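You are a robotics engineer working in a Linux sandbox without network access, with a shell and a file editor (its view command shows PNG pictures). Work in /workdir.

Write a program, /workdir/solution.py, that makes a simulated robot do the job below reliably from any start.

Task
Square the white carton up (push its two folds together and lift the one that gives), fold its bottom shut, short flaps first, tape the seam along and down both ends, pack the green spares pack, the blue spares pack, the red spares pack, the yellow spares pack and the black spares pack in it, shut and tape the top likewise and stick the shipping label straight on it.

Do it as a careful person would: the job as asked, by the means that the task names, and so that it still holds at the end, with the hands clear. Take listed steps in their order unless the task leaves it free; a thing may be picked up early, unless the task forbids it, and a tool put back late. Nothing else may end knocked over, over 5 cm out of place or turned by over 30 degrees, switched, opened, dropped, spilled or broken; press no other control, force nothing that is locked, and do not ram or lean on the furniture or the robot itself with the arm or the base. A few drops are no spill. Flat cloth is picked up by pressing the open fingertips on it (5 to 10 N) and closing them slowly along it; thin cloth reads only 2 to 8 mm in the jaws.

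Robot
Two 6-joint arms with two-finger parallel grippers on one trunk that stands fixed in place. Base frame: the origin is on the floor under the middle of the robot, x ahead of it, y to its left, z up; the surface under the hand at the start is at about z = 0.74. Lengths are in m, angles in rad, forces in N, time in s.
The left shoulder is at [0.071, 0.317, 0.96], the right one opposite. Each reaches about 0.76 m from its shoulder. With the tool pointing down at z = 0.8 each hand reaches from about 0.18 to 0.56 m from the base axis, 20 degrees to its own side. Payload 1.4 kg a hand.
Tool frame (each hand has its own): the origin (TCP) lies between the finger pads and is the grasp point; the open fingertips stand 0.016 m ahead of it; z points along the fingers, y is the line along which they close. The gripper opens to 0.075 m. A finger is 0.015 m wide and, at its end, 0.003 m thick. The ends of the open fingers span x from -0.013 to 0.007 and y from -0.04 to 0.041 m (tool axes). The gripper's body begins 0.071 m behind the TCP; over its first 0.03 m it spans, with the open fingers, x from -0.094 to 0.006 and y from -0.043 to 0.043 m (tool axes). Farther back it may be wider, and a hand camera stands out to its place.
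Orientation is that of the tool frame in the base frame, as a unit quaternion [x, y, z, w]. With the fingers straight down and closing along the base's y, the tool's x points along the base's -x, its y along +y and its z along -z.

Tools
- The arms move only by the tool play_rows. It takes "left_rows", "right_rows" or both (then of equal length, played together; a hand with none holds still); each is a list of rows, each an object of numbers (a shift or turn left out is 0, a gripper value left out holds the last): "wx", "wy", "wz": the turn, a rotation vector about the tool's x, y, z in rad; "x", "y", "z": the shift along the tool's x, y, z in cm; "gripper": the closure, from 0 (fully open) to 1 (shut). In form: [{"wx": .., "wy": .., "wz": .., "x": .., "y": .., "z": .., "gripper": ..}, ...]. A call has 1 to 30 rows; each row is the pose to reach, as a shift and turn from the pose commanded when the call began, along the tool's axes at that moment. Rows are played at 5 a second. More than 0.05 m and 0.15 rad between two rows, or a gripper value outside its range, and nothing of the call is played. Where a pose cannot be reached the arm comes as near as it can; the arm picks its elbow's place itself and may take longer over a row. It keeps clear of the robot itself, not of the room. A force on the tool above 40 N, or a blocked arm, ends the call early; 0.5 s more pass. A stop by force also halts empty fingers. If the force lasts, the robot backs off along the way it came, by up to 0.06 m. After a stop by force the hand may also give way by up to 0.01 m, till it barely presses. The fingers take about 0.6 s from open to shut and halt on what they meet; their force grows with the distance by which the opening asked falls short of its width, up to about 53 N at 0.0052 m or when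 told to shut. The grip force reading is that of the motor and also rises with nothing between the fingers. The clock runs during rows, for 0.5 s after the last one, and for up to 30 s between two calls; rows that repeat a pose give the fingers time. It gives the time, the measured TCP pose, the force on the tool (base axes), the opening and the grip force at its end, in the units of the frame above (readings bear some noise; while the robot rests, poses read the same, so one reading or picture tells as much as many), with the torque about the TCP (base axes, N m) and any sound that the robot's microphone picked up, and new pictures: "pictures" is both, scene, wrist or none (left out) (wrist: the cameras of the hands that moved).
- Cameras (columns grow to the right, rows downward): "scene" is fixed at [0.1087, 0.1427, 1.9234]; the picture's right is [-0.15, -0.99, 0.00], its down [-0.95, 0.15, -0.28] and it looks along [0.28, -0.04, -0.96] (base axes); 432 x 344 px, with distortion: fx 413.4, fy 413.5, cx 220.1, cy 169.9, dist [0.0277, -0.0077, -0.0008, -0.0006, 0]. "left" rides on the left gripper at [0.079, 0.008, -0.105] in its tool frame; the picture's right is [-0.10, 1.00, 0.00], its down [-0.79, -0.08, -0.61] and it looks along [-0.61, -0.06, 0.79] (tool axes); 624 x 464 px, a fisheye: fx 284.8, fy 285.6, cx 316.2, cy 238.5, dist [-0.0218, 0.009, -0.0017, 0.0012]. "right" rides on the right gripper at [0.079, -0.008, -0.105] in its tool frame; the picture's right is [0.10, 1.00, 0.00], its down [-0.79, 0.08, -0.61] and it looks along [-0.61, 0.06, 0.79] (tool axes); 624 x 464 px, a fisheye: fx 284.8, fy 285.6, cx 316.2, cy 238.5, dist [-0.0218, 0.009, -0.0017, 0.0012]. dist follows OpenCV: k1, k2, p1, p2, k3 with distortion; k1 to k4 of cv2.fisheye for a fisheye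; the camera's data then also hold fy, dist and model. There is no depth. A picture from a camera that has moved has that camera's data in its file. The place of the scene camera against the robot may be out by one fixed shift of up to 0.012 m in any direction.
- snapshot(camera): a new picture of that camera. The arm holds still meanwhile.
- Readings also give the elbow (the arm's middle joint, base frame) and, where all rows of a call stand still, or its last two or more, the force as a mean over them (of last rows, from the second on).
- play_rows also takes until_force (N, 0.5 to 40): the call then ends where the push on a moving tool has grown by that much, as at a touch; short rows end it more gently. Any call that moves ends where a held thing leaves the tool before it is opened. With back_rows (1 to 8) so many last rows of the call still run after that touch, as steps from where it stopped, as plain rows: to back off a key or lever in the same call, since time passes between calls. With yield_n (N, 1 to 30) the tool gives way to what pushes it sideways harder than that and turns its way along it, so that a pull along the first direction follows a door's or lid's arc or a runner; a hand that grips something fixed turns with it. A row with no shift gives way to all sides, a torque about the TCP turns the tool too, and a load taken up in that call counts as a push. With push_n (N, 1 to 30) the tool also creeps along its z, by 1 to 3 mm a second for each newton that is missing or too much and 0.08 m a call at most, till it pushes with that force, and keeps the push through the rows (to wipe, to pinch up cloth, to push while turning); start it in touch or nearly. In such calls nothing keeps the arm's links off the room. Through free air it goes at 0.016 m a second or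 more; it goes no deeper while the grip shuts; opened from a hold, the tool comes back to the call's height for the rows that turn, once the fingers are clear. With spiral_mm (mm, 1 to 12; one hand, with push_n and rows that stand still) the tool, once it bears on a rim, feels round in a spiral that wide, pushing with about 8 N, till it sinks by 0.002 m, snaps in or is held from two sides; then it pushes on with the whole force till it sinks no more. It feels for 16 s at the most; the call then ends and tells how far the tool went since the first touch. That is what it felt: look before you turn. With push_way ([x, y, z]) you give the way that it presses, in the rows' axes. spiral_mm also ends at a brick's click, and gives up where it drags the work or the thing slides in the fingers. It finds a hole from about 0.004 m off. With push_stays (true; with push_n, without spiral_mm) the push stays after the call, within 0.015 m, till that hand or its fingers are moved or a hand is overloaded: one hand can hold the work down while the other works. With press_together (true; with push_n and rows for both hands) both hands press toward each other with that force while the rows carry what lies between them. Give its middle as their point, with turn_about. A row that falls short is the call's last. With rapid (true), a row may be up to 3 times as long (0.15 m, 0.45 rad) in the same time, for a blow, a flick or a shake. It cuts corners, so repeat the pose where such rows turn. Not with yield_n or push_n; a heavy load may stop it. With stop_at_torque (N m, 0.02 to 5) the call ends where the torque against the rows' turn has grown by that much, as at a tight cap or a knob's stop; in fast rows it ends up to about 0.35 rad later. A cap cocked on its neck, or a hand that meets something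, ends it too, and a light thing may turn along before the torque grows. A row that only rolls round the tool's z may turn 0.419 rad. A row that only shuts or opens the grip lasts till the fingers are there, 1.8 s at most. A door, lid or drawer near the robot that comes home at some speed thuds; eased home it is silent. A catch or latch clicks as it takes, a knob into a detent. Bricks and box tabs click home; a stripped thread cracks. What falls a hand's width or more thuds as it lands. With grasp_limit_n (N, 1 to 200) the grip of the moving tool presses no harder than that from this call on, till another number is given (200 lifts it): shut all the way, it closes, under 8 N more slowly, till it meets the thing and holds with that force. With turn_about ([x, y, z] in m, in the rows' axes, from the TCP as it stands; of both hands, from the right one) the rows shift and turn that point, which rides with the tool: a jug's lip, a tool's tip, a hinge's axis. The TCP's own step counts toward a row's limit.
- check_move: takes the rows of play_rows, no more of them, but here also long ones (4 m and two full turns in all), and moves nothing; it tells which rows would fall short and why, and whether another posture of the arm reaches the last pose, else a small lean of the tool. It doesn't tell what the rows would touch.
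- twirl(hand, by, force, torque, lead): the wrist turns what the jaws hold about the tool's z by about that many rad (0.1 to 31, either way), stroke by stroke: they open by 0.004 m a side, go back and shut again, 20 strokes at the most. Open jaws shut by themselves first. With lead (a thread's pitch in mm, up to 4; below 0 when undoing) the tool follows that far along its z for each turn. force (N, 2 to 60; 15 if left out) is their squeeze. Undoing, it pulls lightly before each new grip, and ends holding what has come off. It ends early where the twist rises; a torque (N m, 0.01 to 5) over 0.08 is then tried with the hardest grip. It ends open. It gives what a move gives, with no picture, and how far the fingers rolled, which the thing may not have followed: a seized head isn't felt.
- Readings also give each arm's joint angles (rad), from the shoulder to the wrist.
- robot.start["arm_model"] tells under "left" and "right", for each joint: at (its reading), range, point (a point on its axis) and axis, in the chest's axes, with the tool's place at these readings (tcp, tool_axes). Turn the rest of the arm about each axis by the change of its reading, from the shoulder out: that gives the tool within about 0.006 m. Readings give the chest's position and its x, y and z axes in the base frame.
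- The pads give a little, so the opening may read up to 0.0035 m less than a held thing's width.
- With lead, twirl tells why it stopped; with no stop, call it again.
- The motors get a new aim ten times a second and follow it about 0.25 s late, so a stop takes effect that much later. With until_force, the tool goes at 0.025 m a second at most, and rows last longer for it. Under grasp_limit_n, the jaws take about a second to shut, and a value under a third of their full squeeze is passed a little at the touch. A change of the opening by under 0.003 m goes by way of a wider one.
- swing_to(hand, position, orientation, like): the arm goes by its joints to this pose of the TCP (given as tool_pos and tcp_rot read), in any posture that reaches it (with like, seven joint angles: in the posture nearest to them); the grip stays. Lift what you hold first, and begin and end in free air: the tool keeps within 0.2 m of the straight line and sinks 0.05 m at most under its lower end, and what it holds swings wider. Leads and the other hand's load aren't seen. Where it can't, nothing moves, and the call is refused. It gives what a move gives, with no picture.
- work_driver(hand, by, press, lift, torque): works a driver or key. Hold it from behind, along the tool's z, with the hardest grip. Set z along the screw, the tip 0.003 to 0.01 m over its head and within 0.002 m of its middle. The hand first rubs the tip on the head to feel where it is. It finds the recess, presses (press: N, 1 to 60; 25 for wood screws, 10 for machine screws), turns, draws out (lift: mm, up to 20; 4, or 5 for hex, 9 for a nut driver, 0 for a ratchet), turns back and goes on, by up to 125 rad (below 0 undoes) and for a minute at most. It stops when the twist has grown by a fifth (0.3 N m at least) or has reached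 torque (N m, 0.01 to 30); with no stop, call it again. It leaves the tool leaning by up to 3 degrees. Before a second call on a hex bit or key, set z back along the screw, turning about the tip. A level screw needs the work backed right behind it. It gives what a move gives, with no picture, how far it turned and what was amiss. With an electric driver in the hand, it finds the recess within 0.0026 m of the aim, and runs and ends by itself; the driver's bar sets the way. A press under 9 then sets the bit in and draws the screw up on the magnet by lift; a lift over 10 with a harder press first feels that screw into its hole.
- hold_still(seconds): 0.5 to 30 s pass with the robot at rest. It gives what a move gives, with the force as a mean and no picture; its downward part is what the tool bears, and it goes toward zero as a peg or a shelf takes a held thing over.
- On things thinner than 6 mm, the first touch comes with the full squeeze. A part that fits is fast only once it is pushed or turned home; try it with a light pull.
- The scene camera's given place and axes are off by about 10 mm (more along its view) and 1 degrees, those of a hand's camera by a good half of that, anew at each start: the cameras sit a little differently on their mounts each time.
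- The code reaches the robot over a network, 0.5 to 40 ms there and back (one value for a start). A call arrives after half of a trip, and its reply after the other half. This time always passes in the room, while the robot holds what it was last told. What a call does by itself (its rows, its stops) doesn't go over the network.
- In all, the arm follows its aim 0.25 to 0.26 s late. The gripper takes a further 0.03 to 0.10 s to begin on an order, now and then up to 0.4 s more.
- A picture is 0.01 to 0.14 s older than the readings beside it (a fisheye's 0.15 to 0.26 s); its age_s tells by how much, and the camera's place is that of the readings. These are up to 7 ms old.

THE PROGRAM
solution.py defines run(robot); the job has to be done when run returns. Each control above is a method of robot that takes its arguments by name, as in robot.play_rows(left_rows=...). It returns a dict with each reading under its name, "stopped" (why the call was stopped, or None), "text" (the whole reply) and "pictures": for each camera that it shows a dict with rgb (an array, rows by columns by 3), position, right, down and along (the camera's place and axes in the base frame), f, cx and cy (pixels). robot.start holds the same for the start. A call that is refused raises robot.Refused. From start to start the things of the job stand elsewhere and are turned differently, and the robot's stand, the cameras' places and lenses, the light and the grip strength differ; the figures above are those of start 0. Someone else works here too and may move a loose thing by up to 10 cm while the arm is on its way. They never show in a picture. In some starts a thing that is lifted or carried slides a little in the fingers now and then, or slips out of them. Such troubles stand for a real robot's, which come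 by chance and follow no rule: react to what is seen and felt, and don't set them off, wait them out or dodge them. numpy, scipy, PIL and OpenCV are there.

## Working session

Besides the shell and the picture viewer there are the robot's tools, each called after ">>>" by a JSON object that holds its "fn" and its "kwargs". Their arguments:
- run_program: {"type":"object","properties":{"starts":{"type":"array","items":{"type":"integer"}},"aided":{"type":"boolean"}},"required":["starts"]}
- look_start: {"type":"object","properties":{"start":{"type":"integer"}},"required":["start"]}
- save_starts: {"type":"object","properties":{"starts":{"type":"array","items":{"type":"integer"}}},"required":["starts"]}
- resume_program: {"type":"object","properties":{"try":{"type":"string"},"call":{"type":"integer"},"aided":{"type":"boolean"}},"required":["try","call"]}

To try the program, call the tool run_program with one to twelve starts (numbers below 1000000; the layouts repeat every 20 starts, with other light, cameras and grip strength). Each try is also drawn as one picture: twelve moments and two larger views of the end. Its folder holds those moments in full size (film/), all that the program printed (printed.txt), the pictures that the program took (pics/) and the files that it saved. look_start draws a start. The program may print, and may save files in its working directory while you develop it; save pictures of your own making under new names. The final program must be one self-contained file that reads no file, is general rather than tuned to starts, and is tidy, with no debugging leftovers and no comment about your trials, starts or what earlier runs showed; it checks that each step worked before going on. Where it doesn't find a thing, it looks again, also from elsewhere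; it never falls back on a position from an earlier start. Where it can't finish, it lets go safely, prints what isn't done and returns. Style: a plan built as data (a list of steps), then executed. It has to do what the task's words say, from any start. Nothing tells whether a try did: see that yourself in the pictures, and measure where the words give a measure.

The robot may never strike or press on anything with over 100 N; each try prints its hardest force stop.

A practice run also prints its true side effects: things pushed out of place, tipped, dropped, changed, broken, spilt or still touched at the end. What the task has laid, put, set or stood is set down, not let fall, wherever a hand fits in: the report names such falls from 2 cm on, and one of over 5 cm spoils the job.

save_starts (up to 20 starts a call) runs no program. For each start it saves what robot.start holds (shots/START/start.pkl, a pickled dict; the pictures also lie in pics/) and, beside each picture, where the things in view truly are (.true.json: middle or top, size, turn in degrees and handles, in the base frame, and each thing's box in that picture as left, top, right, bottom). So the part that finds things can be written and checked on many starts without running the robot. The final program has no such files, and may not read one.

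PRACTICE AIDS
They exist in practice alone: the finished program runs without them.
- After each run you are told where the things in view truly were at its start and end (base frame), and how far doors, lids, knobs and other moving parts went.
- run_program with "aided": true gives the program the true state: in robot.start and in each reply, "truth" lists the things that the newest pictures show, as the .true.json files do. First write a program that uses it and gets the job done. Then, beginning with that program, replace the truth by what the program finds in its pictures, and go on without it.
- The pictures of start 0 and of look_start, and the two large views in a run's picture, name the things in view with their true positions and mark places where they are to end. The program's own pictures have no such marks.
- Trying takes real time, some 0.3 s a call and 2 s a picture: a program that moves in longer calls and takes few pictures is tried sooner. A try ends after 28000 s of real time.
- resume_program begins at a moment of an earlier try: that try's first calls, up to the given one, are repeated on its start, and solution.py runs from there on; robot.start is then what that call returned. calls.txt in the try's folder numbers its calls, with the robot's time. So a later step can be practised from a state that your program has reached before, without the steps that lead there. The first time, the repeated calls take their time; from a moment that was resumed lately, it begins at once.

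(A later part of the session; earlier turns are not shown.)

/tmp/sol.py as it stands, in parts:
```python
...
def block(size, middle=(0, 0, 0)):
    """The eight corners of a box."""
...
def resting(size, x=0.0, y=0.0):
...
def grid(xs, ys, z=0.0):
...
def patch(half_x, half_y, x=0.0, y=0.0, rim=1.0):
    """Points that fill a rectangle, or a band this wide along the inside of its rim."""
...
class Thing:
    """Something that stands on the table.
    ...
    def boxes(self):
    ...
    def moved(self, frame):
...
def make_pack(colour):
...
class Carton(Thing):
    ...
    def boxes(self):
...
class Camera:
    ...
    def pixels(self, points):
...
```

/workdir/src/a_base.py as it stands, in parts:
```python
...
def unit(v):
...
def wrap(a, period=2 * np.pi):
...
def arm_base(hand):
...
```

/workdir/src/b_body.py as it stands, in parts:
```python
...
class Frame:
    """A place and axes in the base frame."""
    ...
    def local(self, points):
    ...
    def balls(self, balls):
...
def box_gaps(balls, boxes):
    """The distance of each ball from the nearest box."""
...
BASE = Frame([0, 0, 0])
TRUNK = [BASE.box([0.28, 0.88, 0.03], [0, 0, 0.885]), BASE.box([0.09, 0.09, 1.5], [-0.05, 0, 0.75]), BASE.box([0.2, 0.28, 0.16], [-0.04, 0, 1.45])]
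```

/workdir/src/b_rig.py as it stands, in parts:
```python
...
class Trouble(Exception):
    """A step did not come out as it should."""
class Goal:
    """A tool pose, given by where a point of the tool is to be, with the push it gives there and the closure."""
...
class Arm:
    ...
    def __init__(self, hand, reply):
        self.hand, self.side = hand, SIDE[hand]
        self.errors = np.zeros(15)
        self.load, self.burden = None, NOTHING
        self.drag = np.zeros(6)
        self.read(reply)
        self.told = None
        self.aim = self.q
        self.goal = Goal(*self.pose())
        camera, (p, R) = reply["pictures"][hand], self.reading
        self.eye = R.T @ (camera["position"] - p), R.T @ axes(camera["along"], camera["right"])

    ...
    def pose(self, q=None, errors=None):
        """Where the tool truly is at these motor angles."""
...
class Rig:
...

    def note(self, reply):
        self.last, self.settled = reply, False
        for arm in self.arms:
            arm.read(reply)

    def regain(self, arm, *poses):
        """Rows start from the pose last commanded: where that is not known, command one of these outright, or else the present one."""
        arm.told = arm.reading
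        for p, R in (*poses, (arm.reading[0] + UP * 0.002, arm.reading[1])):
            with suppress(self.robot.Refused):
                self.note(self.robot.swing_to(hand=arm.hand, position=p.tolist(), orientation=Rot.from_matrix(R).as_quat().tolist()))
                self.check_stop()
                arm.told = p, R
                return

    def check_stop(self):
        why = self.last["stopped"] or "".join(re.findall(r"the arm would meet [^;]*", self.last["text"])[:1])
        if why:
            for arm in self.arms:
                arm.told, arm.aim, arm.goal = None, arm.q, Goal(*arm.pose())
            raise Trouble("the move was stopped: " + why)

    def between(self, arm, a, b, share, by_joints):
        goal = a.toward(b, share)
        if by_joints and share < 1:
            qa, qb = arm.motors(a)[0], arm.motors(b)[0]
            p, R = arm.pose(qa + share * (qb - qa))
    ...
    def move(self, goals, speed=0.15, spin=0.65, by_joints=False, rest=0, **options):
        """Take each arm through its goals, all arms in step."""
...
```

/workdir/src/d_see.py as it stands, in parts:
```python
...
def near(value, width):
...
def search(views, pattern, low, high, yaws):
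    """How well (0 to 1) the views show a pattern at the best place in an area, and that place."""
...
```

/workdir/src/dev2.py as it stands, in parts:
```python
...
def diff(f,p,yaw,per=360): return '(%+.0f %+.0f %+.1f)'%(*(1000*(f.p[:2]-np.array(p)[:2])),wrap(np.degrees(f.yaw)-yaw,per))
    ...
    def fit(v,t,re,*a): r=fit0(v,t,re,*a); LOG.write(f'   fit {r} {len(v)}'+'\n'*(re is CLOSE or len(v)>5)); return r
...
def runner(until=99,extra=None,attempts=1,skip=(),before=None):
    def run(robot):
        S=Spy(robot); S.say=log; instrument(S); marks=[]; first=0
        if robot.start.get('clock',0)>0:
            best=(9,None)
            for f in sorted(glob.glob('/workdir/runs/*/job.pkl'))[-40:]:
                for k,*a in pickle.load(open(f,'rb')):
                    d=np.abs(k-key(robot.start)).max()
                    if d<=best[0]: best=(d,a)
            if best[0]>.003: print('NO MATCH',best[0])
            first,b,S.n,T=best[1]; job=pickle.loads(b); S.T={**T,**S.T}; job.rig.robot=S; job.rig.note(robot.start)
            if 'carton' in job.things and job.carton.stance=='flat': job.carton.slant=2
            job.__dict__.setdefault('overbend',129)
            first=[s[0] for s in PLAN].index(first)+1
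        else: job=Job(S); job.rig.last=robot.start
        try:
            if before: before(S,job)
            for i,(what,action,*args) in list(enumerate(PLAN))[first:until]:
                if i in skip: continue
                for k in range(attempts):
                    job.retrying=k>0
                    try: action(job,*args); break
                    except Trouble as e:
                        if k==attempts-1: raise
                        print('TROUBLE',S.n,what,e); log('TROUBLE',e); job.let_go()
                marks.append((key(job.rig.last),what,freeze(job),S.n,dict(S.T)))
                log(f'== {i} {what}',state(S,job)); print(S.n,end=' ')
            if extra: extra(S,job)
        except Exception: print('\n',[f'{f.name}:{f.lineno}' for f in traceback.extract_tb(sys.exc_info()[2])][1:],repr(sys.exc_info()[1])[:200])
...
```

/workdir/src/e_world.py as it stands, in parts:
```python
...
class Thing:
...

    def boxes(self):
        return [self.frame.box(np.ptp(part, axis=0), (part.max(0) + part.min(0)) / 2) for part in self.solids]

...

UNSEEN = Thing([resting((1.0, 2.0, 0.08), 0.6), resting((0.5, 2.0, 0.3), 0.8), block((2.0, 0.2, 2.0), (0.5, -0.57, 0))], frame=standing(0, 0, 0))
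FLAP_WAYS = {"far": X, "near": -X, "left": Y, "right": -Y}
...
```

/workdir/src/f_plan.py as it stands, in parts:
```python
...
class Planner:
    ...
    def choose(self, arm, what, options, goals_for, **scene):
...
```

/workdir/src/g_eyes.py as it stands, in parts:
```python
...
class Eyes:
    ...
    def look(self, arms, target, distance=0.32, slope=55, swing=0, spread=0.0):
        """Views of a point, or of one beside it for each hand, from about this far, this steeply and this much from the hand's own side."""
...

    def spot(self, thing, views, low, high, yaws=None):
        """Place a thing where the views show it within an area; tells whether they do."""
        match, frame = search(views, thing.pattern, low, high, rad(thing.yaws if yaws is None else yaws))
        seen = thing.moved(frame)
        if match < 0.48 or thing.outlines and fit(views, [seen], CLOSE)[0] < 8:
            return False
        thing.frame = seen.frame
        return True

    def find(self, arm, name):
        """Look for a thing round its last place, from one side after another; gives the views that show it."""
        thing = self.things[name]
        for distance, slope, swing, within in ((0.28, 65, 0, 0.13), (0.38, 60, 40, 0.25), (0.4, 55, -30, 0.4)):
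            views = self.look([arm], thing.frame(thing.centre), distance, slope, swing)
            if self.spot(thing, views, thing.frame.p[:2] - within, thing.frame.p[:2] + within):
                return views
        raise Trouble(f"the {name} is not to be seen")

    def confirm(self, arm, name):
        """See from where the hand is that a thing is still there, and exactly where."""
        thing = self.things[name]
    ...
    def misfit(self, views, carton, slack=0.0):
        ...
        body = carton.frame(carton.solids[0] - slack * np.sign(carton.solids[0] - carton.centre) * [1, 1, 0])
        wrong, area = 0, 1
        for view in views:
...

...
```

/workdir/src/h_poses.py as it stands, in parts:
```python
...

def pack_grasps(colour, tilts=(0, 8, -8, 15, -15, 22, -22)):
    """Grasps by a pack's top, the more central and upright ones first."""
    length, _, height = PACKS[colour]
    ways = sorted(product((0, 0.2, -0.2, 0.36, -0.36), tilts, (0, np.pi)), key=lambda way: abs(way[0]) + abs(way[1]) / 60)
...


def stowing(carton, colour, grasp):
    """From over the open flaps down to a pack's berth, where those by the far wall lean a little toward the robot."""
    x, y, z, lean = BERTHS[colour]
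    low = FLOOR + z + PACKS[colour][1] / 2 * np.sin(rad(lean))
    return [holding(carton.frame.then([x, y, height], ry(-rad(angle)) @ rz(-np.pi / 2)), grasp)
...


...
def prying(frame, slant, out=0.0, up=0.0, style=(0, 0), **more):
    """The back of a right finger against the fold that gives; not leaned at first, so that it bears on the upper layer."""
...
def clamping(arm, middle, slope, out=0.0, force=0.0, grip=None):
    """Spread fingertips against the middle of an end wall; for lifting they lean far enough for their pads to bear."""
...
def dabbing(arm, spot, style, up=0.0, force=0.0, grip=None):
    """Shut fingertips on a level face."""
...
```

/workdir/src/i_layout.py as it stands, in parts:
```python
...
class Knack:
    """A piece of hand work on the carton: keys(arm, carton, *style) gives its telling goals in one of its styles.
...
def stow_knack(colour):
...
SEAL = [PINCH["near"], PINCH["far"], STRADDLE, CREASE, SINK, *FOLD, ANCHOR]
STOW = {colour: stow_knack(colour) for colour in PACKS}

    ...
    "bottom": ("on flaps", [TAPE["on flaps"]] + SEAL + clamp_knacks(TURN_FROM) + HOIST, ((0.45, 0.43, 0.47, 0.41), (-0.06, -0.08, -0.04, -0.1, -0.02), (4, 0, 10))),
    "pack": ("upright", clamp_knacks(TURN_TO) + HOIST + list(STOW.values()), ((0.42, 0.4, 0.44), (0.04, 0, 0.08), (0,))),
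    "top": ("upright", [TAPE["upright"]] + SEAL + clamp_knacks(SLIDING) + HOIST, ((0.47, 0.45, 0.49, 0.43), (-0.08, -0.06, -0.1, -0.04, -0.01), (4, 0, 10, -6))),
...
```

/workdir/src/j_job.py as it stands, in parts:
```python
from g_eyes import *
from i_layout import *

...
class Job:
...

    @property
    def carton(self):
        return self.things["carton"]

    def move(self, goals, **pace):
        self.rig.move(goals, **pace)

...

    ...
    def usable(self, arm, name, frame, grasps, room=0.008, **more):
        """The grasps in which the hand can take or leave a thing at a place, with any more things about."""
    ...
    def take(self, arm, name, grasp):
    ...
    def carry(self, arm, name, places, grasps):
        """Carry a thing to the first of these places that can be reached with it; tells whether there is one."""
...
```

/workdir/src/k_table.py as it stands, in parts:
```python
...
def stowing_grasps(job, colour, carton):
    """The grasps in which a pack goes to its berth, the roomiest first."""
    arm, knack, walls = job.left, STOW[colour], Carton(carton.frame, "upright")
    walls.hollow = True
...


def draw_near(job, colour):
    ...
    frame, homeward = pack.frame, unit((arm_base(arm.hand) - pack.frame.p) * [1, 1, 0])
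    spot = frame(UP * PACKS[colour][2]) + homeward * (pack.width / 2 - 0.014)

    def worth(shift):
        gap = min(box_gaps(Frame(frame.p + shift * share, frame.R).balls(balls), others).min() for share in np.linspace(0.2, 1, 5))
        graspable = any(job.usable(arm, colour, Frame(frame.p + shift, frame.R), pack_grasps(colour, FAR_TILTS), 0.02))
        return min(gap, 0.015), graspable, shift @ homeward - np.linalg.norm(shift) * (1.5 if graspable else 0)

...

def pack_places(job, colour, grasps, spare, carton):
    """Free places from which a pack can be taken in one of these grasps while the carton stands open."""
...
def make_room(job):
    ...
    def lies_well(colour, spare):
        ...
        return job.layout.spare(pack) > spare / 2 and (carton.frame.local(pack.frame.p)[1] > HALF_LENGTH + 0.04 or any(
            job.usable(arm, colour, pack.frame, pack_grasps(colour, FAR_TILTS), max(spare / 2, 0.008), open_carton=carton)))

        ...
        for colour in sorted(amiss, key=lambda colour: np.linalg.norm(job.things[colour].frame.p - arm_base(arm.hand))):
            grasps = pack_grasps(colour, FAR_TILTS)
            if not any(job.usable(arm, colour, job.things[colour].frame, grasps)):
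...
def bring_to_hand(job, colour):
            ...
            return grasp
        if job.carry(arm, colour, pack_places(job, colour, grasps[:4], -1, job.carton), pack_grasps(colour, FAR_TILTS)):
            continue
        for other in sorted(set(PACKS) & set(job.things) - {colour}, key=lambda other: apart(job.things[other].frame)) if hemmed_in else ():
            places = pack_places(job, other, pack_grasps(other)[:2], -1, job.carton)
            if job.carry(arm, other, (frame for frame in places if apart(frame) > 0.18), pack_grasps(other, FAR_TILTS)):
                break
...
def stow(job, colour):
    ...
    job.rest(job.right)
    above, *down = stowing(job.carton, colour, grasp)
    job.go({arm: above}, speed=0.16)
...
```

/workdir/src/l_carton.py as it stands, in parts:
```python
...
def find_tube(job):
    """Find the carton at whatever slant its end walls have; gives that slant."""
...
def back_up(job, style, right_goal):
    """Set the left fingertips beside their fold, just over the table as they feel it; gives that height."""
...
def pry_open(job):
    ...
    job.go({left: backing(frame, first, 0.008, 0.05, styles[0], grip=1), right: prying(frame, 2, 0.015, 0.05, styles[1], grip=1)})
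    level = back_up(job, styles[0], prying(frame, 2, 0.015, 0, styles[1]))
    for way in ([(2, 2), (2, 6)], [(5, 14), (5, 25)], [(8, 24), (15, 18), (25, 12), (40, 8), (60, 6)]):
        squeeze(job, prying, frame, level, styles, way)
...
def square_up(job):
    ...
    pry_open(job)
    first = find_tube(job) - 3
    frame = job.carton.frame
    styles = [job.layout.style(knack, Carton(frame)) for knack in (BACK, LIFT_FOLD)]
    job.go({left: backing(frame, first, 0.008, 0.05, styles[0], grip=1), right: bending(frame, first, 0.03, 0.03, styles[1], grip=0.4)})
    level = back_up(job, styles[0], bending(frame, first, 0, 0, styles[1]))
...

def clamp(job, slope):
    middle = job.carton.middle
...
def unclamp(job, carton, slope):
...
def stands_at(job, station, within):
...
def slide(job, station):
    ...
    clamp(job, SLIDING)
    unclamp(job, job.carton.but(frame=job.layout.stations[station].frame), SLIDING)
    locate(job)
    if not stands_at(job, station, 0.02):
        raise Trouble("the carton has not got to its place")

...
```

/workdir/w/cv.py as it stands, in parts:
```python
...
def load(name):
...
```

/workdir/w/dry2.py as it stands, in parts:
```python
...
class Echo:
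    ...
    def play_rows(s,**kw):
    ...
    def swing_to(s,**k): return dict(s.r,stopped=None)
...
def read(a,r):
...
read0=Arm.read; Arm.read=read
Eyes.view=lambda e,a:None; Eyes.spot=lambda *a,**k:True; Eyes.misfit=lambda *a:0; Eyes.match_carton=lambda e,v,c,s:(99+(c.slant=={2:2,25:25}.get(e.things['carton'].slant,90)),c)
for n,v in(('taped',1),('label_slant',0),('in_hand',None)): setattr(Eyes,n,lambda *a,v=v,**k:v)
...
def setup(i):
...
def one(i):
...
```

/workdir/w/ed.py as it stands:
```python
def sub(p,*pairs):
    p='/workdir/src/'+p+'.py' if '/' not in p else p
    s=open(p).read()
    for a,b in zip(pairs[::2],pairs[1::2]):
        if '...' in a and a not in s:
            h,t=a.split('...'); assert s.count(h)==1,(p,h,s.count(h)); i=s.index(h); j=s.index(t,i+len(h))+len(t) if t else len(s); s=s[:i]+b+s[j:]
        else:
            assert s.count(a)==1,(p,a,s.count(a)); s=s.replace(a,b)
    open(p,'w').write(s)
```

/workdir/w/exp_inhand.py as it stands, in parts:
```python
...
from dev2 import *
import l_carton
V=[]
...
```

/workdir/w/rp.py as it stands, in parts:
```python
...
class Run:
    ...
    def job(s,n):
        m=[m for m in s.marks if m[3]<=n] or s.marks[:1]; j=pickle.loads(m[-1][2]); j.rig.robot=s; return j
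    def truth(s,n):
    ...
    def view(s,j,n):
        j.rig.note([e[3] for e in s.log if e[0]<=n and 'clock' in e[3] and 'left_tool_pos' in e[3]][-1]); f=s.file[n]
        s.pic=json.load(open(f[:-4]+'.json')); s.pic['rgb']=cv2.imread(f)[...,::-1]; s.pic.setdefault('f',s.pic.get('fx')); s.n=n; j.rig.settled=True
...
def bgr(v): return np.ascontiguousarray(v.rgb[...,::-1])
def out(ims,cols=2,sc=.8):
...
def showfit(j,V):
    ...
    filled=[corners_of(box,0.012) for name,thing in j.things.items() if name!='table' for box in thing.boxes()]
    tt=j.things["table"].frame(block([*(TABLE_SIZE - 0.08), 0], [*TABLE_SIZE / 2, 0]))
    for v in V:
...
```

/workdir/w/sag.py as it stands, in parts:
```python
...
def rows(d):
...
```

```bash
cd /workdir; cat > w/e.py <<'E'
from ed import sub
sub('b_body','TRUNK = [BASE.box([0.28, 0.88, 0.03], [0, 0, 0.885]), BASE.box([0.09, 0.09, 1.5], [-0.05, 0, 0.75]), BASE.box([0.2, 0.28, 0.16], [-0.04, 0, 1.45])]',
'''TRUNK = [BASE.box([0.325, 0.85, 0.06], [0, 0, 0.83]), BASE.box([0.09, 0.09, 1.5], [-0.05, 0, 0.75]), BASE.box([0.2, 0.28, 0.16], [-0.04, 0, 1.45]),
         *(BASE.box([0.08, 0.08, 0.06], arm_base(hand) - UP * 0.07) for hand in SIDE)]''')
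sub('b_rig','        self.told = None\n','        self.told, self.astray = None, True\n',
'    def note(self, reply):...raise Trouble("the move was stopped: " + why)','''    def note(self, reply):
        """Take in a reply; gives the row at which card merely slid out from between the fingers, which is no trouble."""
        self.last, self.settled = reply, False
        why = reply["stopped"] or "".join(re.findall(r"the arm would meet [^;]*", reply["text"])[:1])
        for arm in self.arms:
            arm.read(reply)
            arm.astray |= bool(why) or f"{arm.hand} hand out of reach" in reply["text"]
        slip = re.search(r"(\\d*) \\((\\w+) hand\\): the held thing left", why)
        if slip and not getattr(self, slip[2]).load:
            return max(int(slip[1] or 1), 1)
        if why:
            for arm in self.arms:
                arm.told, arm.aim, arm.goal = None, arm.q, Goal(*arm.pose())
            raise Trouble("the move was stopped: " + why)

    def regain(self, arms):
        """Rows start from the pose last commanded: where that is not known, command the one last told outright, or else the present one."""
        for arm in self.arms[::-1] * 4:
            if arm.astray and (arm.told or arm in arms):
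                poses = [arm.told] * bool(arm.told) + [(arm.reading[0] + UP * 0.002, arm.reading[1])]
                arm.told, arm.astray = arm.reading, False
                for p, R in poses:
                    with suppress(self.robot.Refused):
                        self.note(self.robot.swing_to(hand=arm.hand, position=p.tolist(), orientation=Rot.from_matrix(R).as_quat().tolist()))
                        arm.told = p, R
                        break''',
'        """Play goals as rows. Card...self.regain(arm)\n','''        """Play goals as rows."""
        self.regain(paths)
''',
'            self.note(self.robot.play_rows(**rows, **options))...self.regain(arm, arm.told)\n','''            count = self.note(self.robot.play_rows(**rows, **options)) or count
            for arm, goal in steps[count - 1].items():
                arm.told = goal.p, goal.R
            self.regain(paths)
''')
sub('g_eyes','block([*(TABLE_SIZE - 0.08), 0]','block([*(TABLE_SIZE - [0.14, 0.1]), 0]','wrong, area = 0, 1','wrong, area = 0, 2000')
sub('l_carton','[(5, 14), (5, 25)], [(8, 24),','[(5, 14), (5, peak)], [(8, peak),',
'    level = back_up(job, styles[0], prying(frame, 2, 0.015, 0, styles[1]))\n','    level, peak = back_up(job, styles[0], prying(frame, 2, 0.015, 0, styles[1])), 30 if job.retrying else 27\n',
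'    first = find_tube(job) - 3\n','''    first = find_tube(job) - 3
    if first < 10:
        raise Trouble("the carton has fallen flat again")
''')
sub('dev2',"            job.__dict__.setdefault('overbend',129)\n","            job.__dict__.setdefault('overbend',129)\n","job.rig.robot=S; job.rig.note(robot.start)","job.rig.robot=S; [a.__dict__.setdefault('astray',False) for a in job.arms]; job.rig.note(robot.start)")
sub('/workdir/w/rp.py',"j.rig.robot=s; return j","j.rig.robot=s; [a.__dict__.setdefault('astray',False) for a in j.arms]; return j","j.rig.note([e[3] for e in s.log if e[0]<=n and 'clock' in e[3] and 'left_tool_pos' in e[3]][-1])","j.rig.note(dict([e[3] for e in s.log if e[0]<=n and 'clock' in e[3] and 'left_tool_pos' in e[3]][-1],stopped=None,text=''))")
E
python w/e.py; cat > w/t.py <<'E'
from dry2 import *
for i in sorted(pickle.load(open('/workdir/w/layouts.pkl','rb'))):
    J,E=setup(i); a=J.left; o=''
    for c in PACKS:
        f=J.things[c].frame; d=(f.p-arm_base('left'))[:2]
        if not any(J.usable(a,c,f,pack_grasps(c,FAR_TILTS))):
            B=f.balls(J.things[c].balls()); near=min((box_gaps(B,t.boxes()).min(),n) for n,t in J.things.items() if n!=c)
            o+=' %s d%.0f b%.0f rel%.0f %s %.0f;'%(c,np.linalg.norm(d)*1000,np.degrees(np.arctan2(d[1],d[0])),np.degrees(wrap(f.yaw-np.arctan2(d[1],d[0]),np.pi)),near[1],near[0]*1000)
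    print(i,o)
E
python w/t.py; ls shots | wc -l; cat w/mklay.py
```

```text
0  green d597 b-11 rel-79 sheet 45; yellow d505 b17 rel43 red 59; black d527 b1 rel-44 green 61;
1 
2  black d514 b-11 rel-21 carton 42;
3  black d481 b-14 rel-86 carton 17;
5 
6  green d535 b15 rel46 red 51; black d562 b-3 rel-56 sheet 42;
7  blue d644 b-12 rel81 sheet 58; red d669 b7 rel88 sheet 57; black d497 b17 rel-10 green 47;
8  green d585 b15 rel-88 red 48; red d506 b5 rel0 carton 7; yellow d504 b32 rel37 blue 89; black d613 b-1 rel82 carton 15;
9  blue d578 b14 rel-9 red 65;
10  blue d549 b-3 rel-87 sheet 63; red d583 b-29 rel-70 black 31; black d632 b-23 rel-36 sheet 19;
11  black d575 b-2 rel74 green 46;
12  blue d565 b-7 rel41 yellow 37; red d640 b-17 rel-33 sheet 23;
13 
14  green d698 b-12 rel-31 black 53; yellow d607 b7 rel-34 black 46; black d614 b-3 rel67 yellow 45;
15  green d642 b11 rel56 sheet 45;
16  green d630 b6 rel5 sheet 51; red d625 b-5 rel3 carton 47; black d662 b-14 rel-7 sheet 38;
17 
18  green d533 b-2 rel5 sheet 53;
20
"""collects surveyed layouts into w/layouts.pkl"""
import sys; sys.path[:0]=['/workdir/src','/workdir/w']
from off import *
import n_run
f='/workdir/w/layouts.pkl'; L=pickle.load(open(f,'rb')) if os.path.exists(f) else {}
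pl=lambda t:(*t.frame.p[:2].round(4),round(t.frame.yaw,4))
for st in(20,21,22,23,25,26,27,28,29):
    if st-20 in L: continue
    g,P,E,V,T=load(st); C=Carton(true_flat(T)); E.calibrate(V[:14],[C],WIDE); d={'carton':pl(C)}
    for v in V: v.p,v.R=v.arm.camera(v.q)
    for n,(h,lo,hi) in n_run.SOUGHT.items():
        t=make_pack(n) if n in PACKS else globals()['make_'+n](); assert E.spot(t,V,lo,hi) or n=='feeder',(st,n)
        if n=='feeder': t.frame=standing(*T['shipping label']['centre'][:2],rad(T['shipping label']['yaw']+90))
        d[n]=pl(t)
    L[st-20]=d
for p in sorted(glob.glob('/workdir/runs/*/job.pkl')):
    i=int(p.split('start')[1].split('/')[0])%20
    if i not in L:
        for k,what,b,*_ in pickle.load(open(p,'rb')):
            if what=='find the other things': L[i]={n:pl(t) for n,t in pickle.loads(b).things.items()}
pickle.dump(L,open(f,'wb')); print(sorted(L))
```

```bash
cd /workdir; grep -n "search\|draw_near\|TROUBLE" runs/090_start40/trace.txt | sed -n '12,30p' | cut -c1-130; cat > w/t.py <<'E'
from rp import *
R=Run('090_start40'); K=[k for k in sorted(R.file) if k>84]; j=R.job(100); ims=[]
for n in K[1:3]:
    v=R.view(j,n); T=R.truth(n)['green']; print(n,T['centre'],T['yaw'],T.get('tilt')); u=v.pixels(np.array(T['centre'])).astype(int); s=np.s_[max(u[1]-70,0):,u[0]-90:u[0]+90]
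    ims+=[bgr(v)[s][:140]]+[v.maps[k][s][:140] for k in ('green','pale','table')]
R=Run('090_start47'); K=[k for k in sorted(R.file) if k>85]; j=R.job(100)
for n in K[-2:]:
    v=R.view(j,n); T=R.truth(n)['blue']; print(n,T['centre'],T['yaw'],T.get('tilt')); u=v.pixels(np.array(T['centre'])).astype(int); s=np.s_[max(u[1]-70,0):,u[0]-90:u[0]+90]
    ims+=[bgr(v)[s][:140]]+[v.maps[k][s][:140] for k in ('blue','pale','table')]
out(ims,4,1.3)
E
python w/t.py
```

```text
64:   search 0.85 red
73:#97 t=167 draw_near:85 L e[-2 -1 -2] F[0 0 1] w69.3 m0.34  
74:   search 0.86 green
76:#100 t=170 draw_near:100 L e[5 3 4] F[-5  2  0] w0.0 m0.37  
77:#101 t=174 draw_near:101 L e[ 1 -1 -1] F[ 1  0 -2] w0.0 m0.43  
78:#103 t=181 draw_near:104 L e[ 0  0 -2] F[ 1  2 -1] w0.0 m0.19  
79:   search 0.56 green
81:#107 t=190 draw_near:85 L e[-1  1 -1] F[-4  2  1] w0.0 m0.38  
82:   search 0.53 green
84:#110 t=193 draw_near:100 L e[3 2 2] F[-6  2  1] w0.0 m0.42  
85:#111 t=197 draw_near:101 L e[ 1 -4 -1] F[ 0  0 -1] w0.0 m0.43  
86:#113 t=204 draw_near:104 L e[-2 -1 -3] F[ 3  2 -1] w0.0 m0.17  
87:   search 0.36 green
88:#116 t=206 draw_near:104 L e[ 1  1 -3] F[-4 -2  0] w0.0 m0.22  
89:   search 0.36 green
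90:#120 t=215 draw_near:104 L e[-1  2 -3] F[ 1 -4 -1] w0.0 m0.51  
91:   search 0.38 green
92:TROUBLE the green is not to be seen
95:   search 0.24 green
99 [0.649, 0.178, 0.76] 89.0 0
105 [0.601, 0.18, 0.766] 88.0 90
272 [0.662, 0.203, 0.765] -108.0 90
277 [0.663, 0.202, 0.765] -109.0 90
```

View /workdir/w/a.png

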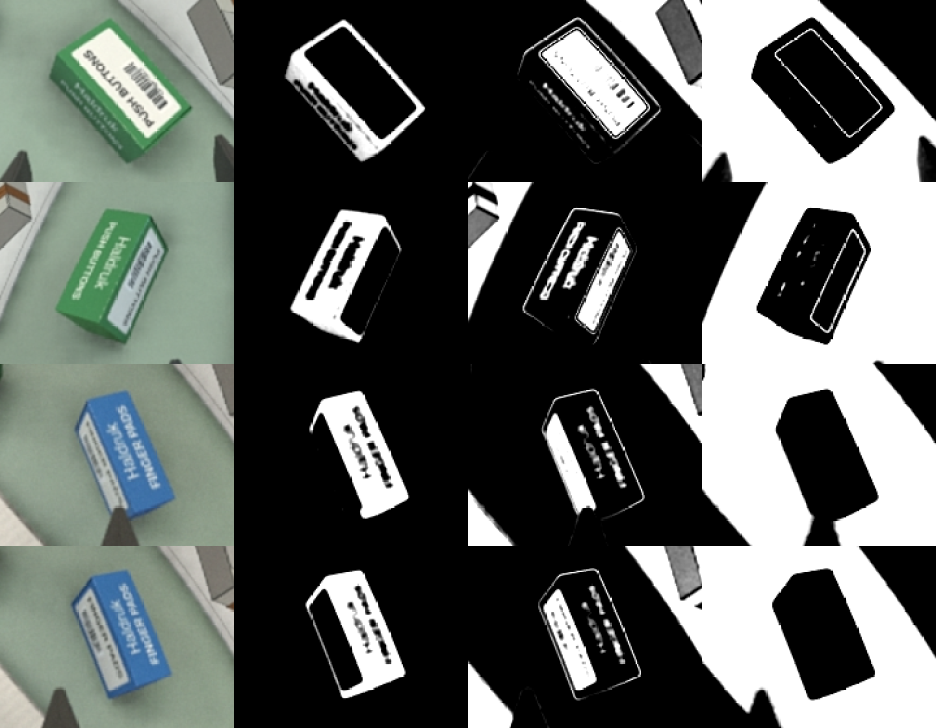

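```bash
cd /workdir; cat > w/e.py <<'E'
from ed import sub
sub('e_world','def make_pack(colour):...width, 0.7)','''def make_pack(colour, face="label"):
    """A spares pack with its label, its base or a side up."""
    length, width, height = size = np.take(PACKS[colour], (0, 2, 1) if face == "side" else (0, 1, 2))
    return Thing([resting(size)], [(resting(size), "not table", "table")],
                 [(colour, height, patch(length / 2, width / 2, rim=0.005)),
                  ("pale" if face == "label" else colour, height, patch(length / 2 - 0.008, width / 2 - 0.008)),
                  ("table", height / 2, patch(length / 2 + 0.025, width / 2 + 0.025, rim=0.012))], range(0, 180, 8), width, 0.7)''',
'''    def boxes(self):
        return [self.frame.box(np.ptp''','''    @property
    def size(self):
        return np.ptp(np.vstack(self.solids), axis=0)

    def boxes(self):
        return [self.frame.box(np.ptp''',
'UNSEEN = Thing(','''def overturned(name):
    """The other ways in which a thing may lie once it has fallen."""
    return [make_pack(name, face) for face in ("label", "side", "base")] if name in PACKS else []


UNSEEN = Thing(''')
sub('h_poses','def pack_grasps(colour, tilts','def pack_grasps(pack, tilts','length, _, height = PACKS[colour]','length, _, height = pack.size',
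'def stowing(carton, colour, grasp):','def stowing(carton, pack, berth, grasp):','BERTHS[colour]','berth','PACKS[colour][1] / 2','pack.width / 2')
sub('i_layout','def stow_knack(colour):...tuple(FLAP_WAYS))','''def stow_knack(pack, berth):
    return Knack("left", "stow a pack", lambda arm, carton, grasp: stowing(carton, pack, berth, grasp)[::-1], zip(pack_grasps(pack)),
                 pack.width + 0.008, tuple(FLAP_WAYS))''',
'STOW = {colour: stow_knack(colour) for colour in PACKS}','STOW = [stow_knack(make_pack(colour), berth) for colour, berth in BERTHS.items()]','list(STOW.values())','STOW')
sub('g_eyes','    def spot(self, thing...        raise Trouble(f"the {name} is not to be seen")','''    def spot(self, thing, views, low, high, yaws=None):
        """Place a thing where the views show it within an area; gives how well they do, or 0."""
        match, frame = search(views, thing.pattern, low, high, rad(thing.yaws if yaws is None else yaws))
        seen = thing.moved(frame)
        edges = match >= 0.48 and (fit(views, [seen], CLOSE)[0] if thing.outlines else 8)
        if edges < 8:
            return 0
        thing.frame = seen.frame
        return match * edges

    def find(self, arm, name):
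        """Look for a thing, whichever way up, round its last place, from one side after another; gives the views that show it."""
        thing, last = self.things[name], self.things[name].frame
        for distance, slope, swing, within in ((0.28, 65, 0, 0.13), (0.38, 60, 40, 0.25), (0.4, 55, -30, 0.4)):
            views = self.look([arm], last(thing.centre), distance, slope, swing)
            scores = {guise: self.spot(guise, views, last.p[:2] - within, last.p[:2] + within) for guise in overturned(name) or [thing]}
            if any(scores.values()):
                vars(thing).update(vars(max(scores, key=scores.get)))
                return views
        raise Trouble(f"the {name} is not to be seen")''')
sub('k_table','arm, knack, walls = job.left, STOW[colour],','arm, knack, walls = job.left, stow_knack(job.things[colour], BERTHS[colour]),',
'    spot = frame(UP * PACKS[colour][2]) + homeward * (pack.width / 2 - 0.014)\n','',
'Frame(frame.p + shift, frame.R), pack_grasps(colour, FAR_TILTS), 0.02))','Frame(frame.p + shift, frame.R), pack_grasps(pack, FAR_TILTS), 0.02))',
'    style = job.planner.choose(arm, f"reach the {colour} pack"...width=0.015)','''    tipping = lambda spot: np.max(np.abs(frame.local(spot + 0.7 * pack.size[2] * unit(shift)))[:2] - pack.size[:2] / 2)
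    spots = sorted(frame(grid((0, 0.25, -0.25), (0, 0.12, -0.12, 0.24, -0.24), 1).reshape(-1, 3) * pack.size), key=tipping)
    spot, style = job.planner.choose(arm, f"reach the {colour} pack", product(spots, product(range(15, 46, 5), (0,), (0, 100, -100))),
                                     lambda spot, style: [dabbing(arm, spot + shift * k, style, up) for k in (0, 1) for up in (0, 0.03)],
                                     enough=0.01, touch=[colour], width=0.015)''',
'pack.frame, pack_grasps(colour, FAR_TILTS), max','pack.frame, pack_grasps(pack, FAR_TILTS), max',
'grasps = pack_grasps(colour, FAR_TILTS)','grasps = pack_grasps(job.things[colour], FAR_TILTS)',
'job.carton), pack_grasps(colour, FAR_TILTS))','job.carton), pack_grasps(pack, FAR_TILTS))',
'''            places = pack_places(job, other, pack_grasps(other)[:2], -1, job.carton)
            if job.carry(arm, other, (frame for frame in places if apart(frame) > 0.18), pack_grasps(other, FAR_TILTS)):''',
'''            ways = pack_grasps(job.things[other], FAR_TILTS)
            if job.carry(arm, other, (frame for frame in pack_places(job, other, ways[:2], -1, job.carton) if apart(frame) > 0.18), ways):''',
'stowing(job.carton, colour, grasp)','stowing(job.carton, pack, BERTHS[colour], grasp)')
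sub('l_carton','def clamp(job, slope):','def clamp(job, slope):',
'    unclamp(job, job.carton.but(frame=job.layout.stations[station].frame), SLIDING)\n','''    start, end = job.carton, job.carton.but(frame=job.layout.stations[station].frame)
    drag = 1.5 * unit(end.frame.p - start.frame.p)
    job.move({arm: [clamping(arm, carton.middle, SLIDING).but(push=drag - carton.frame.R[:, 1] * arm.side * 2 * CLAMP) for carton in (start, end)]
              for arm in job.arms}, speed=0.05, rest=2)
    unclamp(job, end, SLIDING)
''','''    if not stands_at(job, station, 0.02):
        raise Trouble("the carton has not got''','''    if not stands_at(job, station, 0.025):
        raise Trouble("the carton has not got''')
sub('/workdir/w/dry2.py',"Eyes.spot=lambda *a,**k:True","Eyes.spot=lambda e,t,*a,**k:t.frame is not None; g_eyes.overturned=lambda n:[]")
E
python w/e.py; cat > w/t.py <<'E'
from rp import *
for nm,c,n0 in(('090_start40','green',84),('090_start47','blue',85)):
    R=Run(nm); j=R.job(100)
    for n in [k for k in sorted(R.file) if k>n0][::2][:16]:
        v=R.view(j,n); T=R.truth(n)[c]; p=np.array(T['centre'][:2]); G=overturned(c)
        S=[j.eyes.spot(g,[v],p-.1,p+.1) for g in G]; g=G[np.argmax(S)]
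        print(n,T['tilt'],np.round(S),any(S) and diff(g.frame,p,T['yaw'],180),'%.2f'%np.linalg.norm(v.p-T['centre']))
E
python w/t.py
```

```text
89 0 [5. 5. 0.] (-24 +27 -89.3) 0.32
105 90 [13. 25. 17.] (+1 +1 +0.3) 0.29
115 180 [ 0. 21. 35.] (+2 +1 +0.1) 0.28
122 180 [ 0. 26. 35.] (+1 +1 -0.8) 0.39
129 180 [ 0. 24. 40.] (+2 -0 -0.3) 0.28
136 180 [ 0. 28. 40.] (+1 +1 -0.5) 0.39
143 180 [ 0. 24. 40.] (+2 -1 -0.1) 0.28
150 180 [ 0. 29. 40.] (+1 +1 -0.4) 0.39
89 0 [0 0 0] False 0.28
105 90 [11. 30. 13.] (+0 -0 -0.6) 0.28
113 90 [ 0. 33. 14.] (+0 -1 -0.3) 0.28
121 90 [11. 34. 15.] (+1 +0 -0.9) 0.28
129 90 [11. 34. 14.] (+1 +0 -0.1) 0.28
137 90 [11. 33. 15.] (+0 +0 -0.9) 0.28
145 90 [10. 24. 13.] (+0 -1 -0.9) 0.27
153 90 [10. 22. 12.] (-0 -1 -0.4) 0.27
162 90 [10. 33. 15.] (+0 +0 +1.4) 0.36
172 90 [11. 34. 15.] (+1 +0 -0.2) 0.28
180 90 [11. 34. 15.] (+1 +0 -1.1) 0.28
188 90 [12. 34. 16.] (+1 -1 -0.2) 0.28
196 90 [12. 34. 19.] (+1 -1 -0.1) 0.28
204 90 [13. 35. 15.] (+2 +0 -0.4) 0.28
212 90 [12. 34. 15.] (+1 -0 -0.2) 0.29
220 90 [12. 33. 15.] (+1 -0 -0.2) 0.28
```

```bash
cd /workdir; cat w/slips.py w/inh.py; for r in 084_start37 085_start36 087_start35 090_start47; do echo $r; python w/slips.py $r | cut -c1-200 | head -14; done
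```

```text
"""moves of things with no hand near, and drift in the hand: slips.py run"""
import sys; sys.path[:0]=['/workdir/src']
from dev2 import *
for d in [d for a in sys.argv[1:] for d in sorted(glob.glob(f'/workdir/runs/{a}*'))]:
  last={}; held={}; print(d[14:],end=': ')
  for n,nm,kw,r in pickle.load(open(d+'/log.pkl','rb')):
    if 'left_tool_pos' not in r: continue
    class R: start=r; Refused=None
    H={h:Frame(r[h+'_tool_pos'],Rot.from_quat(r[h+'_tcp_rot']).as_matrix()) for h in SIDE}
    if set((r.get('heard') or 'rip').split(', '))-{'rip','snap'}: print(f'[#{n} {r["heard"]}]',end=' ')
    if r['stopped']: print(f'[#{n} {r["stopped"][:50]}]',end=' ')
    for k,t in Spy(R).T.items():
        if k not in(*PACKS,'red tape gun','inside','label feeder','carton leaflet'): continue
        p=np.array(t.get('centre',t.get('top'))); h=min(H,key=lambda h:np.linalg.norm(H[h].p-p)); dist=np.linalg.norm(H[h].p-p)
        grip=r[h+'_finger_force']>20 and r[h+'_gripper_width']>.015 and dist<(.05 if k in PACKS else .08) and k!='inside'
        if grip:
            l=H[h].local(p)
            if k in held and np.linalg.norm(l-held[k])>(.008 if k in PACKS else .013): print(f'[#{n} {k} slid {((l-held[k])*1000).round()} tilt {t.get("tilt")}]',end=' '); held[k]=l
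            held.setdefault(k,l)
        else:
            if k in last and k not in held and np.linalg.norm(p-last[k][0])>.012 and (k!='inside' or min(dist,last[k][1])>.19): print(f'[#{last[k][2]}-{n} {k} moved {((p-last[k][0])*1000).round()}]',end=' ')
            held.pop(k,0)
        last[k]=p,dist,n
  print()
"""a thing's true place, in a hand's read axes: inh.py run hand name from to"""
import sys; sys.path[:0]=['/workdir/src']
from dev2 import *
d=sorted(glob.glob(f'/workdir/runs/{sys.argv[1]}*'))[-1]; h,k=sys.argv[2:4]; k={'gun':'red tape gun'}.get(k,k); last=None
for n,nm,kw,r in pickle.load(open(d+'/log.pkl','rb')):
    if 'left_tool_pos' not in r or not int(sys.argv[4])<=n<=int(sys.argv[5]): continue
    class R: start=r; Refused=None
    t=Spy(R).T.get(k); H=Frame(r[h+'_tool_pos'],Rot.from_quat(r[h+'_tcp_rot']).as_matrix())
    if t:
        o=(str(t['centre']),t['yaw'],t.get('tilt'),str((H.local(t['centre'])*1000).round()),str((H.local(t['handles'][0])*1000).round()) if 'handles' in t else '',round(r[h+'_finger_force']))
        if o!=last: print(n,r['clock'],*o)
        last=o
084_start37
084_start37: [#104 stopped in row 7 (left hand): the held thing left ] [#122 stopped in row 11 (left hand): the held thing left] 
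085_start36
085_start36: [#277 thud, thud] [#277 stopped in row 3 (right hand): the held thing left] 
087_start35
087_start35: 
090_start47
090_start47: [#93 green slid [-7.  6.  7.] tilt 0] [#101-102 blue moved [-38.  15.   9.]] [#109-110 blue moved [ 6. 20.  0.]] 
```

```bash
cd /workdir; python w/inh.py 085_start36 right gun 262 282; python w/tw.py 085_start36 266 280 xx | cut -c1-140; python w/inh.py 088_start35 right gun 205 260 | tail -14; python w/inh.py 089_start35 right gun 205 260 | tail -14; python w/inh.py 084_start37 left yellow 100 124
```

```text
268 468.9 [0.37, -0.327, 0.769] -61.0 0 [ 47. -14.  78.] [-47.  -0.  75.] 0
269 469.9 [0.37, -0.327, 0.769] -61.0 0 [ 47. -11.  79.] [-48.   2.  76.] 0
271 471.7 [0.37, -0.327, 0.769] -61.0 0 [ 50. -15.   4.] [-44.  -2.   1.] 0
272 472.8 [0.369, -0.327, 0.769] -60.0 0 [ 49. -12.   4.] [-45.   1.   0.] 50
273 473.9 [0.371, -0.327, 0.805] -61.0 1 [ 48. -12.   5.] [-46.   2.   1.] 50
274 475.1 [0.369, -0.328, 0.805] -61.0 0 [ 49. -12.   5.] [-45.   2.   1.] 50
276 476.5 [0.302, -0.279, 0.783] -49.0 2 [-11.  16. 121.] [-101.   47.  117.] 38
266 snapshot | in=[0.438, -0.058, 0.921] 3
268 469 take:57 R e[-1 0 -1] F[1 0 0] w46.8 m0.13  | in=[0.438, -0.058, 0.921] 2
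271 472 take:59 R e[-4 -1 0] F[1 2 2] w46.8 m0.13  |
272 473 take:60 R e[-2 0 -1] F[2 0 5] w21.8 m0.13  |
273 474 take:65 R e[2 -1 1] F[0 1 -7] w21.8 m0.13  |
276 476 tape_seam:263 R e[12 -1 4] F[1 0 -2] w0.0 m0.24  |
277 477 tape_seam:263 R e[0 0 0] F[-1 -1 2] w0.0 m0.23 thud, thud stopped in row 3 (right hand): the held thing left the tool; the commanded
226 438.1 [0.446, 0.151, 1.051] -81.0 92 [ 49. -17. -16.] [-43.   3.  -2.] 60
227 438.9 [0.448, 0.161, 1.042] -84.0 92 [ 48. -17. -16.] [-44.   2.  -3.] 60
228 441.6 [0.442, 0.171, 1.024] -84.0 92 [ 49. -20. -16.] [-43.   5.  -1.] 60
229 443.0 [0.442, 0.173, 1.025] -84.0 91 [ 48. -21. -16.] [-42.   5.  -1.] 61
230 447.8 [0.442, 0.173, 1.025] -84.0 91 [ 48. -21. -16.] [-42.   5.  -1.] 60
231 450.7 [0.44, 0.185, 1.037] -80.0 91 [ 51. -16. -18.] [-40.   2.  -3.] 60
232 457.4 [0.317, -0.285, 0.828] -71.0 1 [ 49. -16. -14.] [-43.   1.   4.] 61
233 458.2 [0.302, -0.29, 0.804] -71.0 1 [ 47. -16. -13.] [-45.   2.   4.] 60
234 459.5 [0.305, -0.29, 0.77] -71.0 1 [ 47. -16. -15.] [-44.   1.   4.] 60
235 460.8 [0.305, -0.29, 0.769] -71.0 0 [ 48. -12. -14.] [-44.   5.   2.] 0
236 462.3 [0.306, -0.29, 0.769] -72.0 0 [ 60. -15.  62.] [-33.   2.  78.] 0
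237 466.7 [0.306, -0.29, 0.769] -72.0 0 [ -64. -119.   26.] [ 13. -88.  73.] 0
238 469.5 [0.306, -0.29, 0.769] -72.0 0 [-177.  -61.   17.] [-152. -139.   67.] 0
239 470.5 [0.306, -0.29, 0.769] -72.0 0 [-180.  -59.   17.] [-156. -137.   67.] 0
239 427.3 [0.498, -0.296, 1.028] 71.0 97 [ 45. -14. -12.] [-48.   3.  -8.] 60
240 428.1 [0.498, -0.3, 1.029] 70.0 97 [ 46. -15. -13.] [-48.   3.  -8.] 60
241 428.8 [0.499, -0.303, 1.024] 73.0 97 [ 46. -14. -13.] [-48.   3.  -8.] 60
242 429.6 [0.499, -0.305, 1.025] 72.0 97 [ 46. -15. -13.] [-48.   3.  -8.] 60
243 430.3 [0.499, -0.308, 1.026] 72.0 97 [ 45. -14. -13.] [-48.   3.  -8.] 60
244 431.1 [0.5, -0.311, 1.024] 73.0 97 [ 46. -15. -13.] [-47.   3.  -8.] 60
245 431.8 [0.5, -0.313, 1.025] 73.0 97 [ 46. -14. -13.] [-47.   3.  -8.] 60
246 432.5 [0.5, -0.316, 1.026] 73.0 97 [ 45. -14. -12.] [-48.   3.  -8.] 60
247 433.3 [0.5, -0.32, 1.024] 73.0 96 [ 46. -14. -13.] [-47.   3.  -8.] 60
248 434.0 [0.501, -0.32, 1.025] 73.0 97 [ 46. -14. -12.] [-47.   3.  -8.] 60
249 435.6 [0.5, -0.305, 1.041] 50.0 98 [ 45. -17. -12.] [-48.   1.  -8.] 60
250 437.1 [0.497, -0.286, 1.046] 2.0 98 [ 45. -17. -12.] [-48.   0.  -8.] 60
251 438.7 [0.495, -0.266, 1.05] -41.0 97 [ 46. -17. -13.] [-48.  -0.  -7.] 60
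252 440.2 [0.493, -0.246, 1.048] -61.0 96 [ 46. -18. -12.] [-48.  -1.  -8.] 60
101 152.9 [0.471, 0.262, 0.755] 79.0 0 [12.  2.  9.]  0
102 153.9 [0.471, 0.262, 0.755] 79.0 0 [12.  1.  8.]  59
103 155.0 [0.471, 0.261, 0.788] 79.0 0 [13.  0. 10.]  59
104 157.1 [0.448, 0.3, 0.755] 82.0 0 [-91.  57.  46.]  40
105 157.9 [0.448, 0.3, 0.755] 82.0 0 [-91.  56.  47.]  40
107 160.4 [0.448, 0.3, 0.755] 82.0 0 [-138.  116.  234.]  40
108 166.9 [0.448, 0.3, 0.755] 82.0 0 [102. -62.  92.]  0
109 168.0 [0.448, 0.3, 0.755] 82.0 0 [104. -57.  91.]  0
111 172.6 [0.448, 0.3, 0.755] 82.0 0 [-153.    8.   91.]  0
112 174.8 [0.448, 0.3, 0.755] 82.0 0 [-90.  99. 126.]  0
113 175.8 [0.448, 0.3, 0.755] 82.0 0 [-91.  99. 126.]  0
115 178.6 [0.448, 0.3, 0.755] 82.0 0 [-138.  111.  233.]  0
116 185.1 [0.448, 0.3, 0.755] 82.0 0 [-6. -5. 88.]  0
117 186.1 [0.448, 0.3, 0.755] 82.0 0 [-5. -2. 88.]  0
119 188.0 [0.448, 0.3, 0.755] 82.0 0 [-2. -2. 13.]  0
120 189.4 [0.448, 0.3, 0.755] 82.0 0 [-2. -0. 13.]  58
121 190.6 [0.449, 0.301, 0.788] 83.0 0 [-2.  1. 14.]  60
122 193.7 [0.439, 0.366, 0.755] 30.0 0 [ -6. -52.  52.]  45
```

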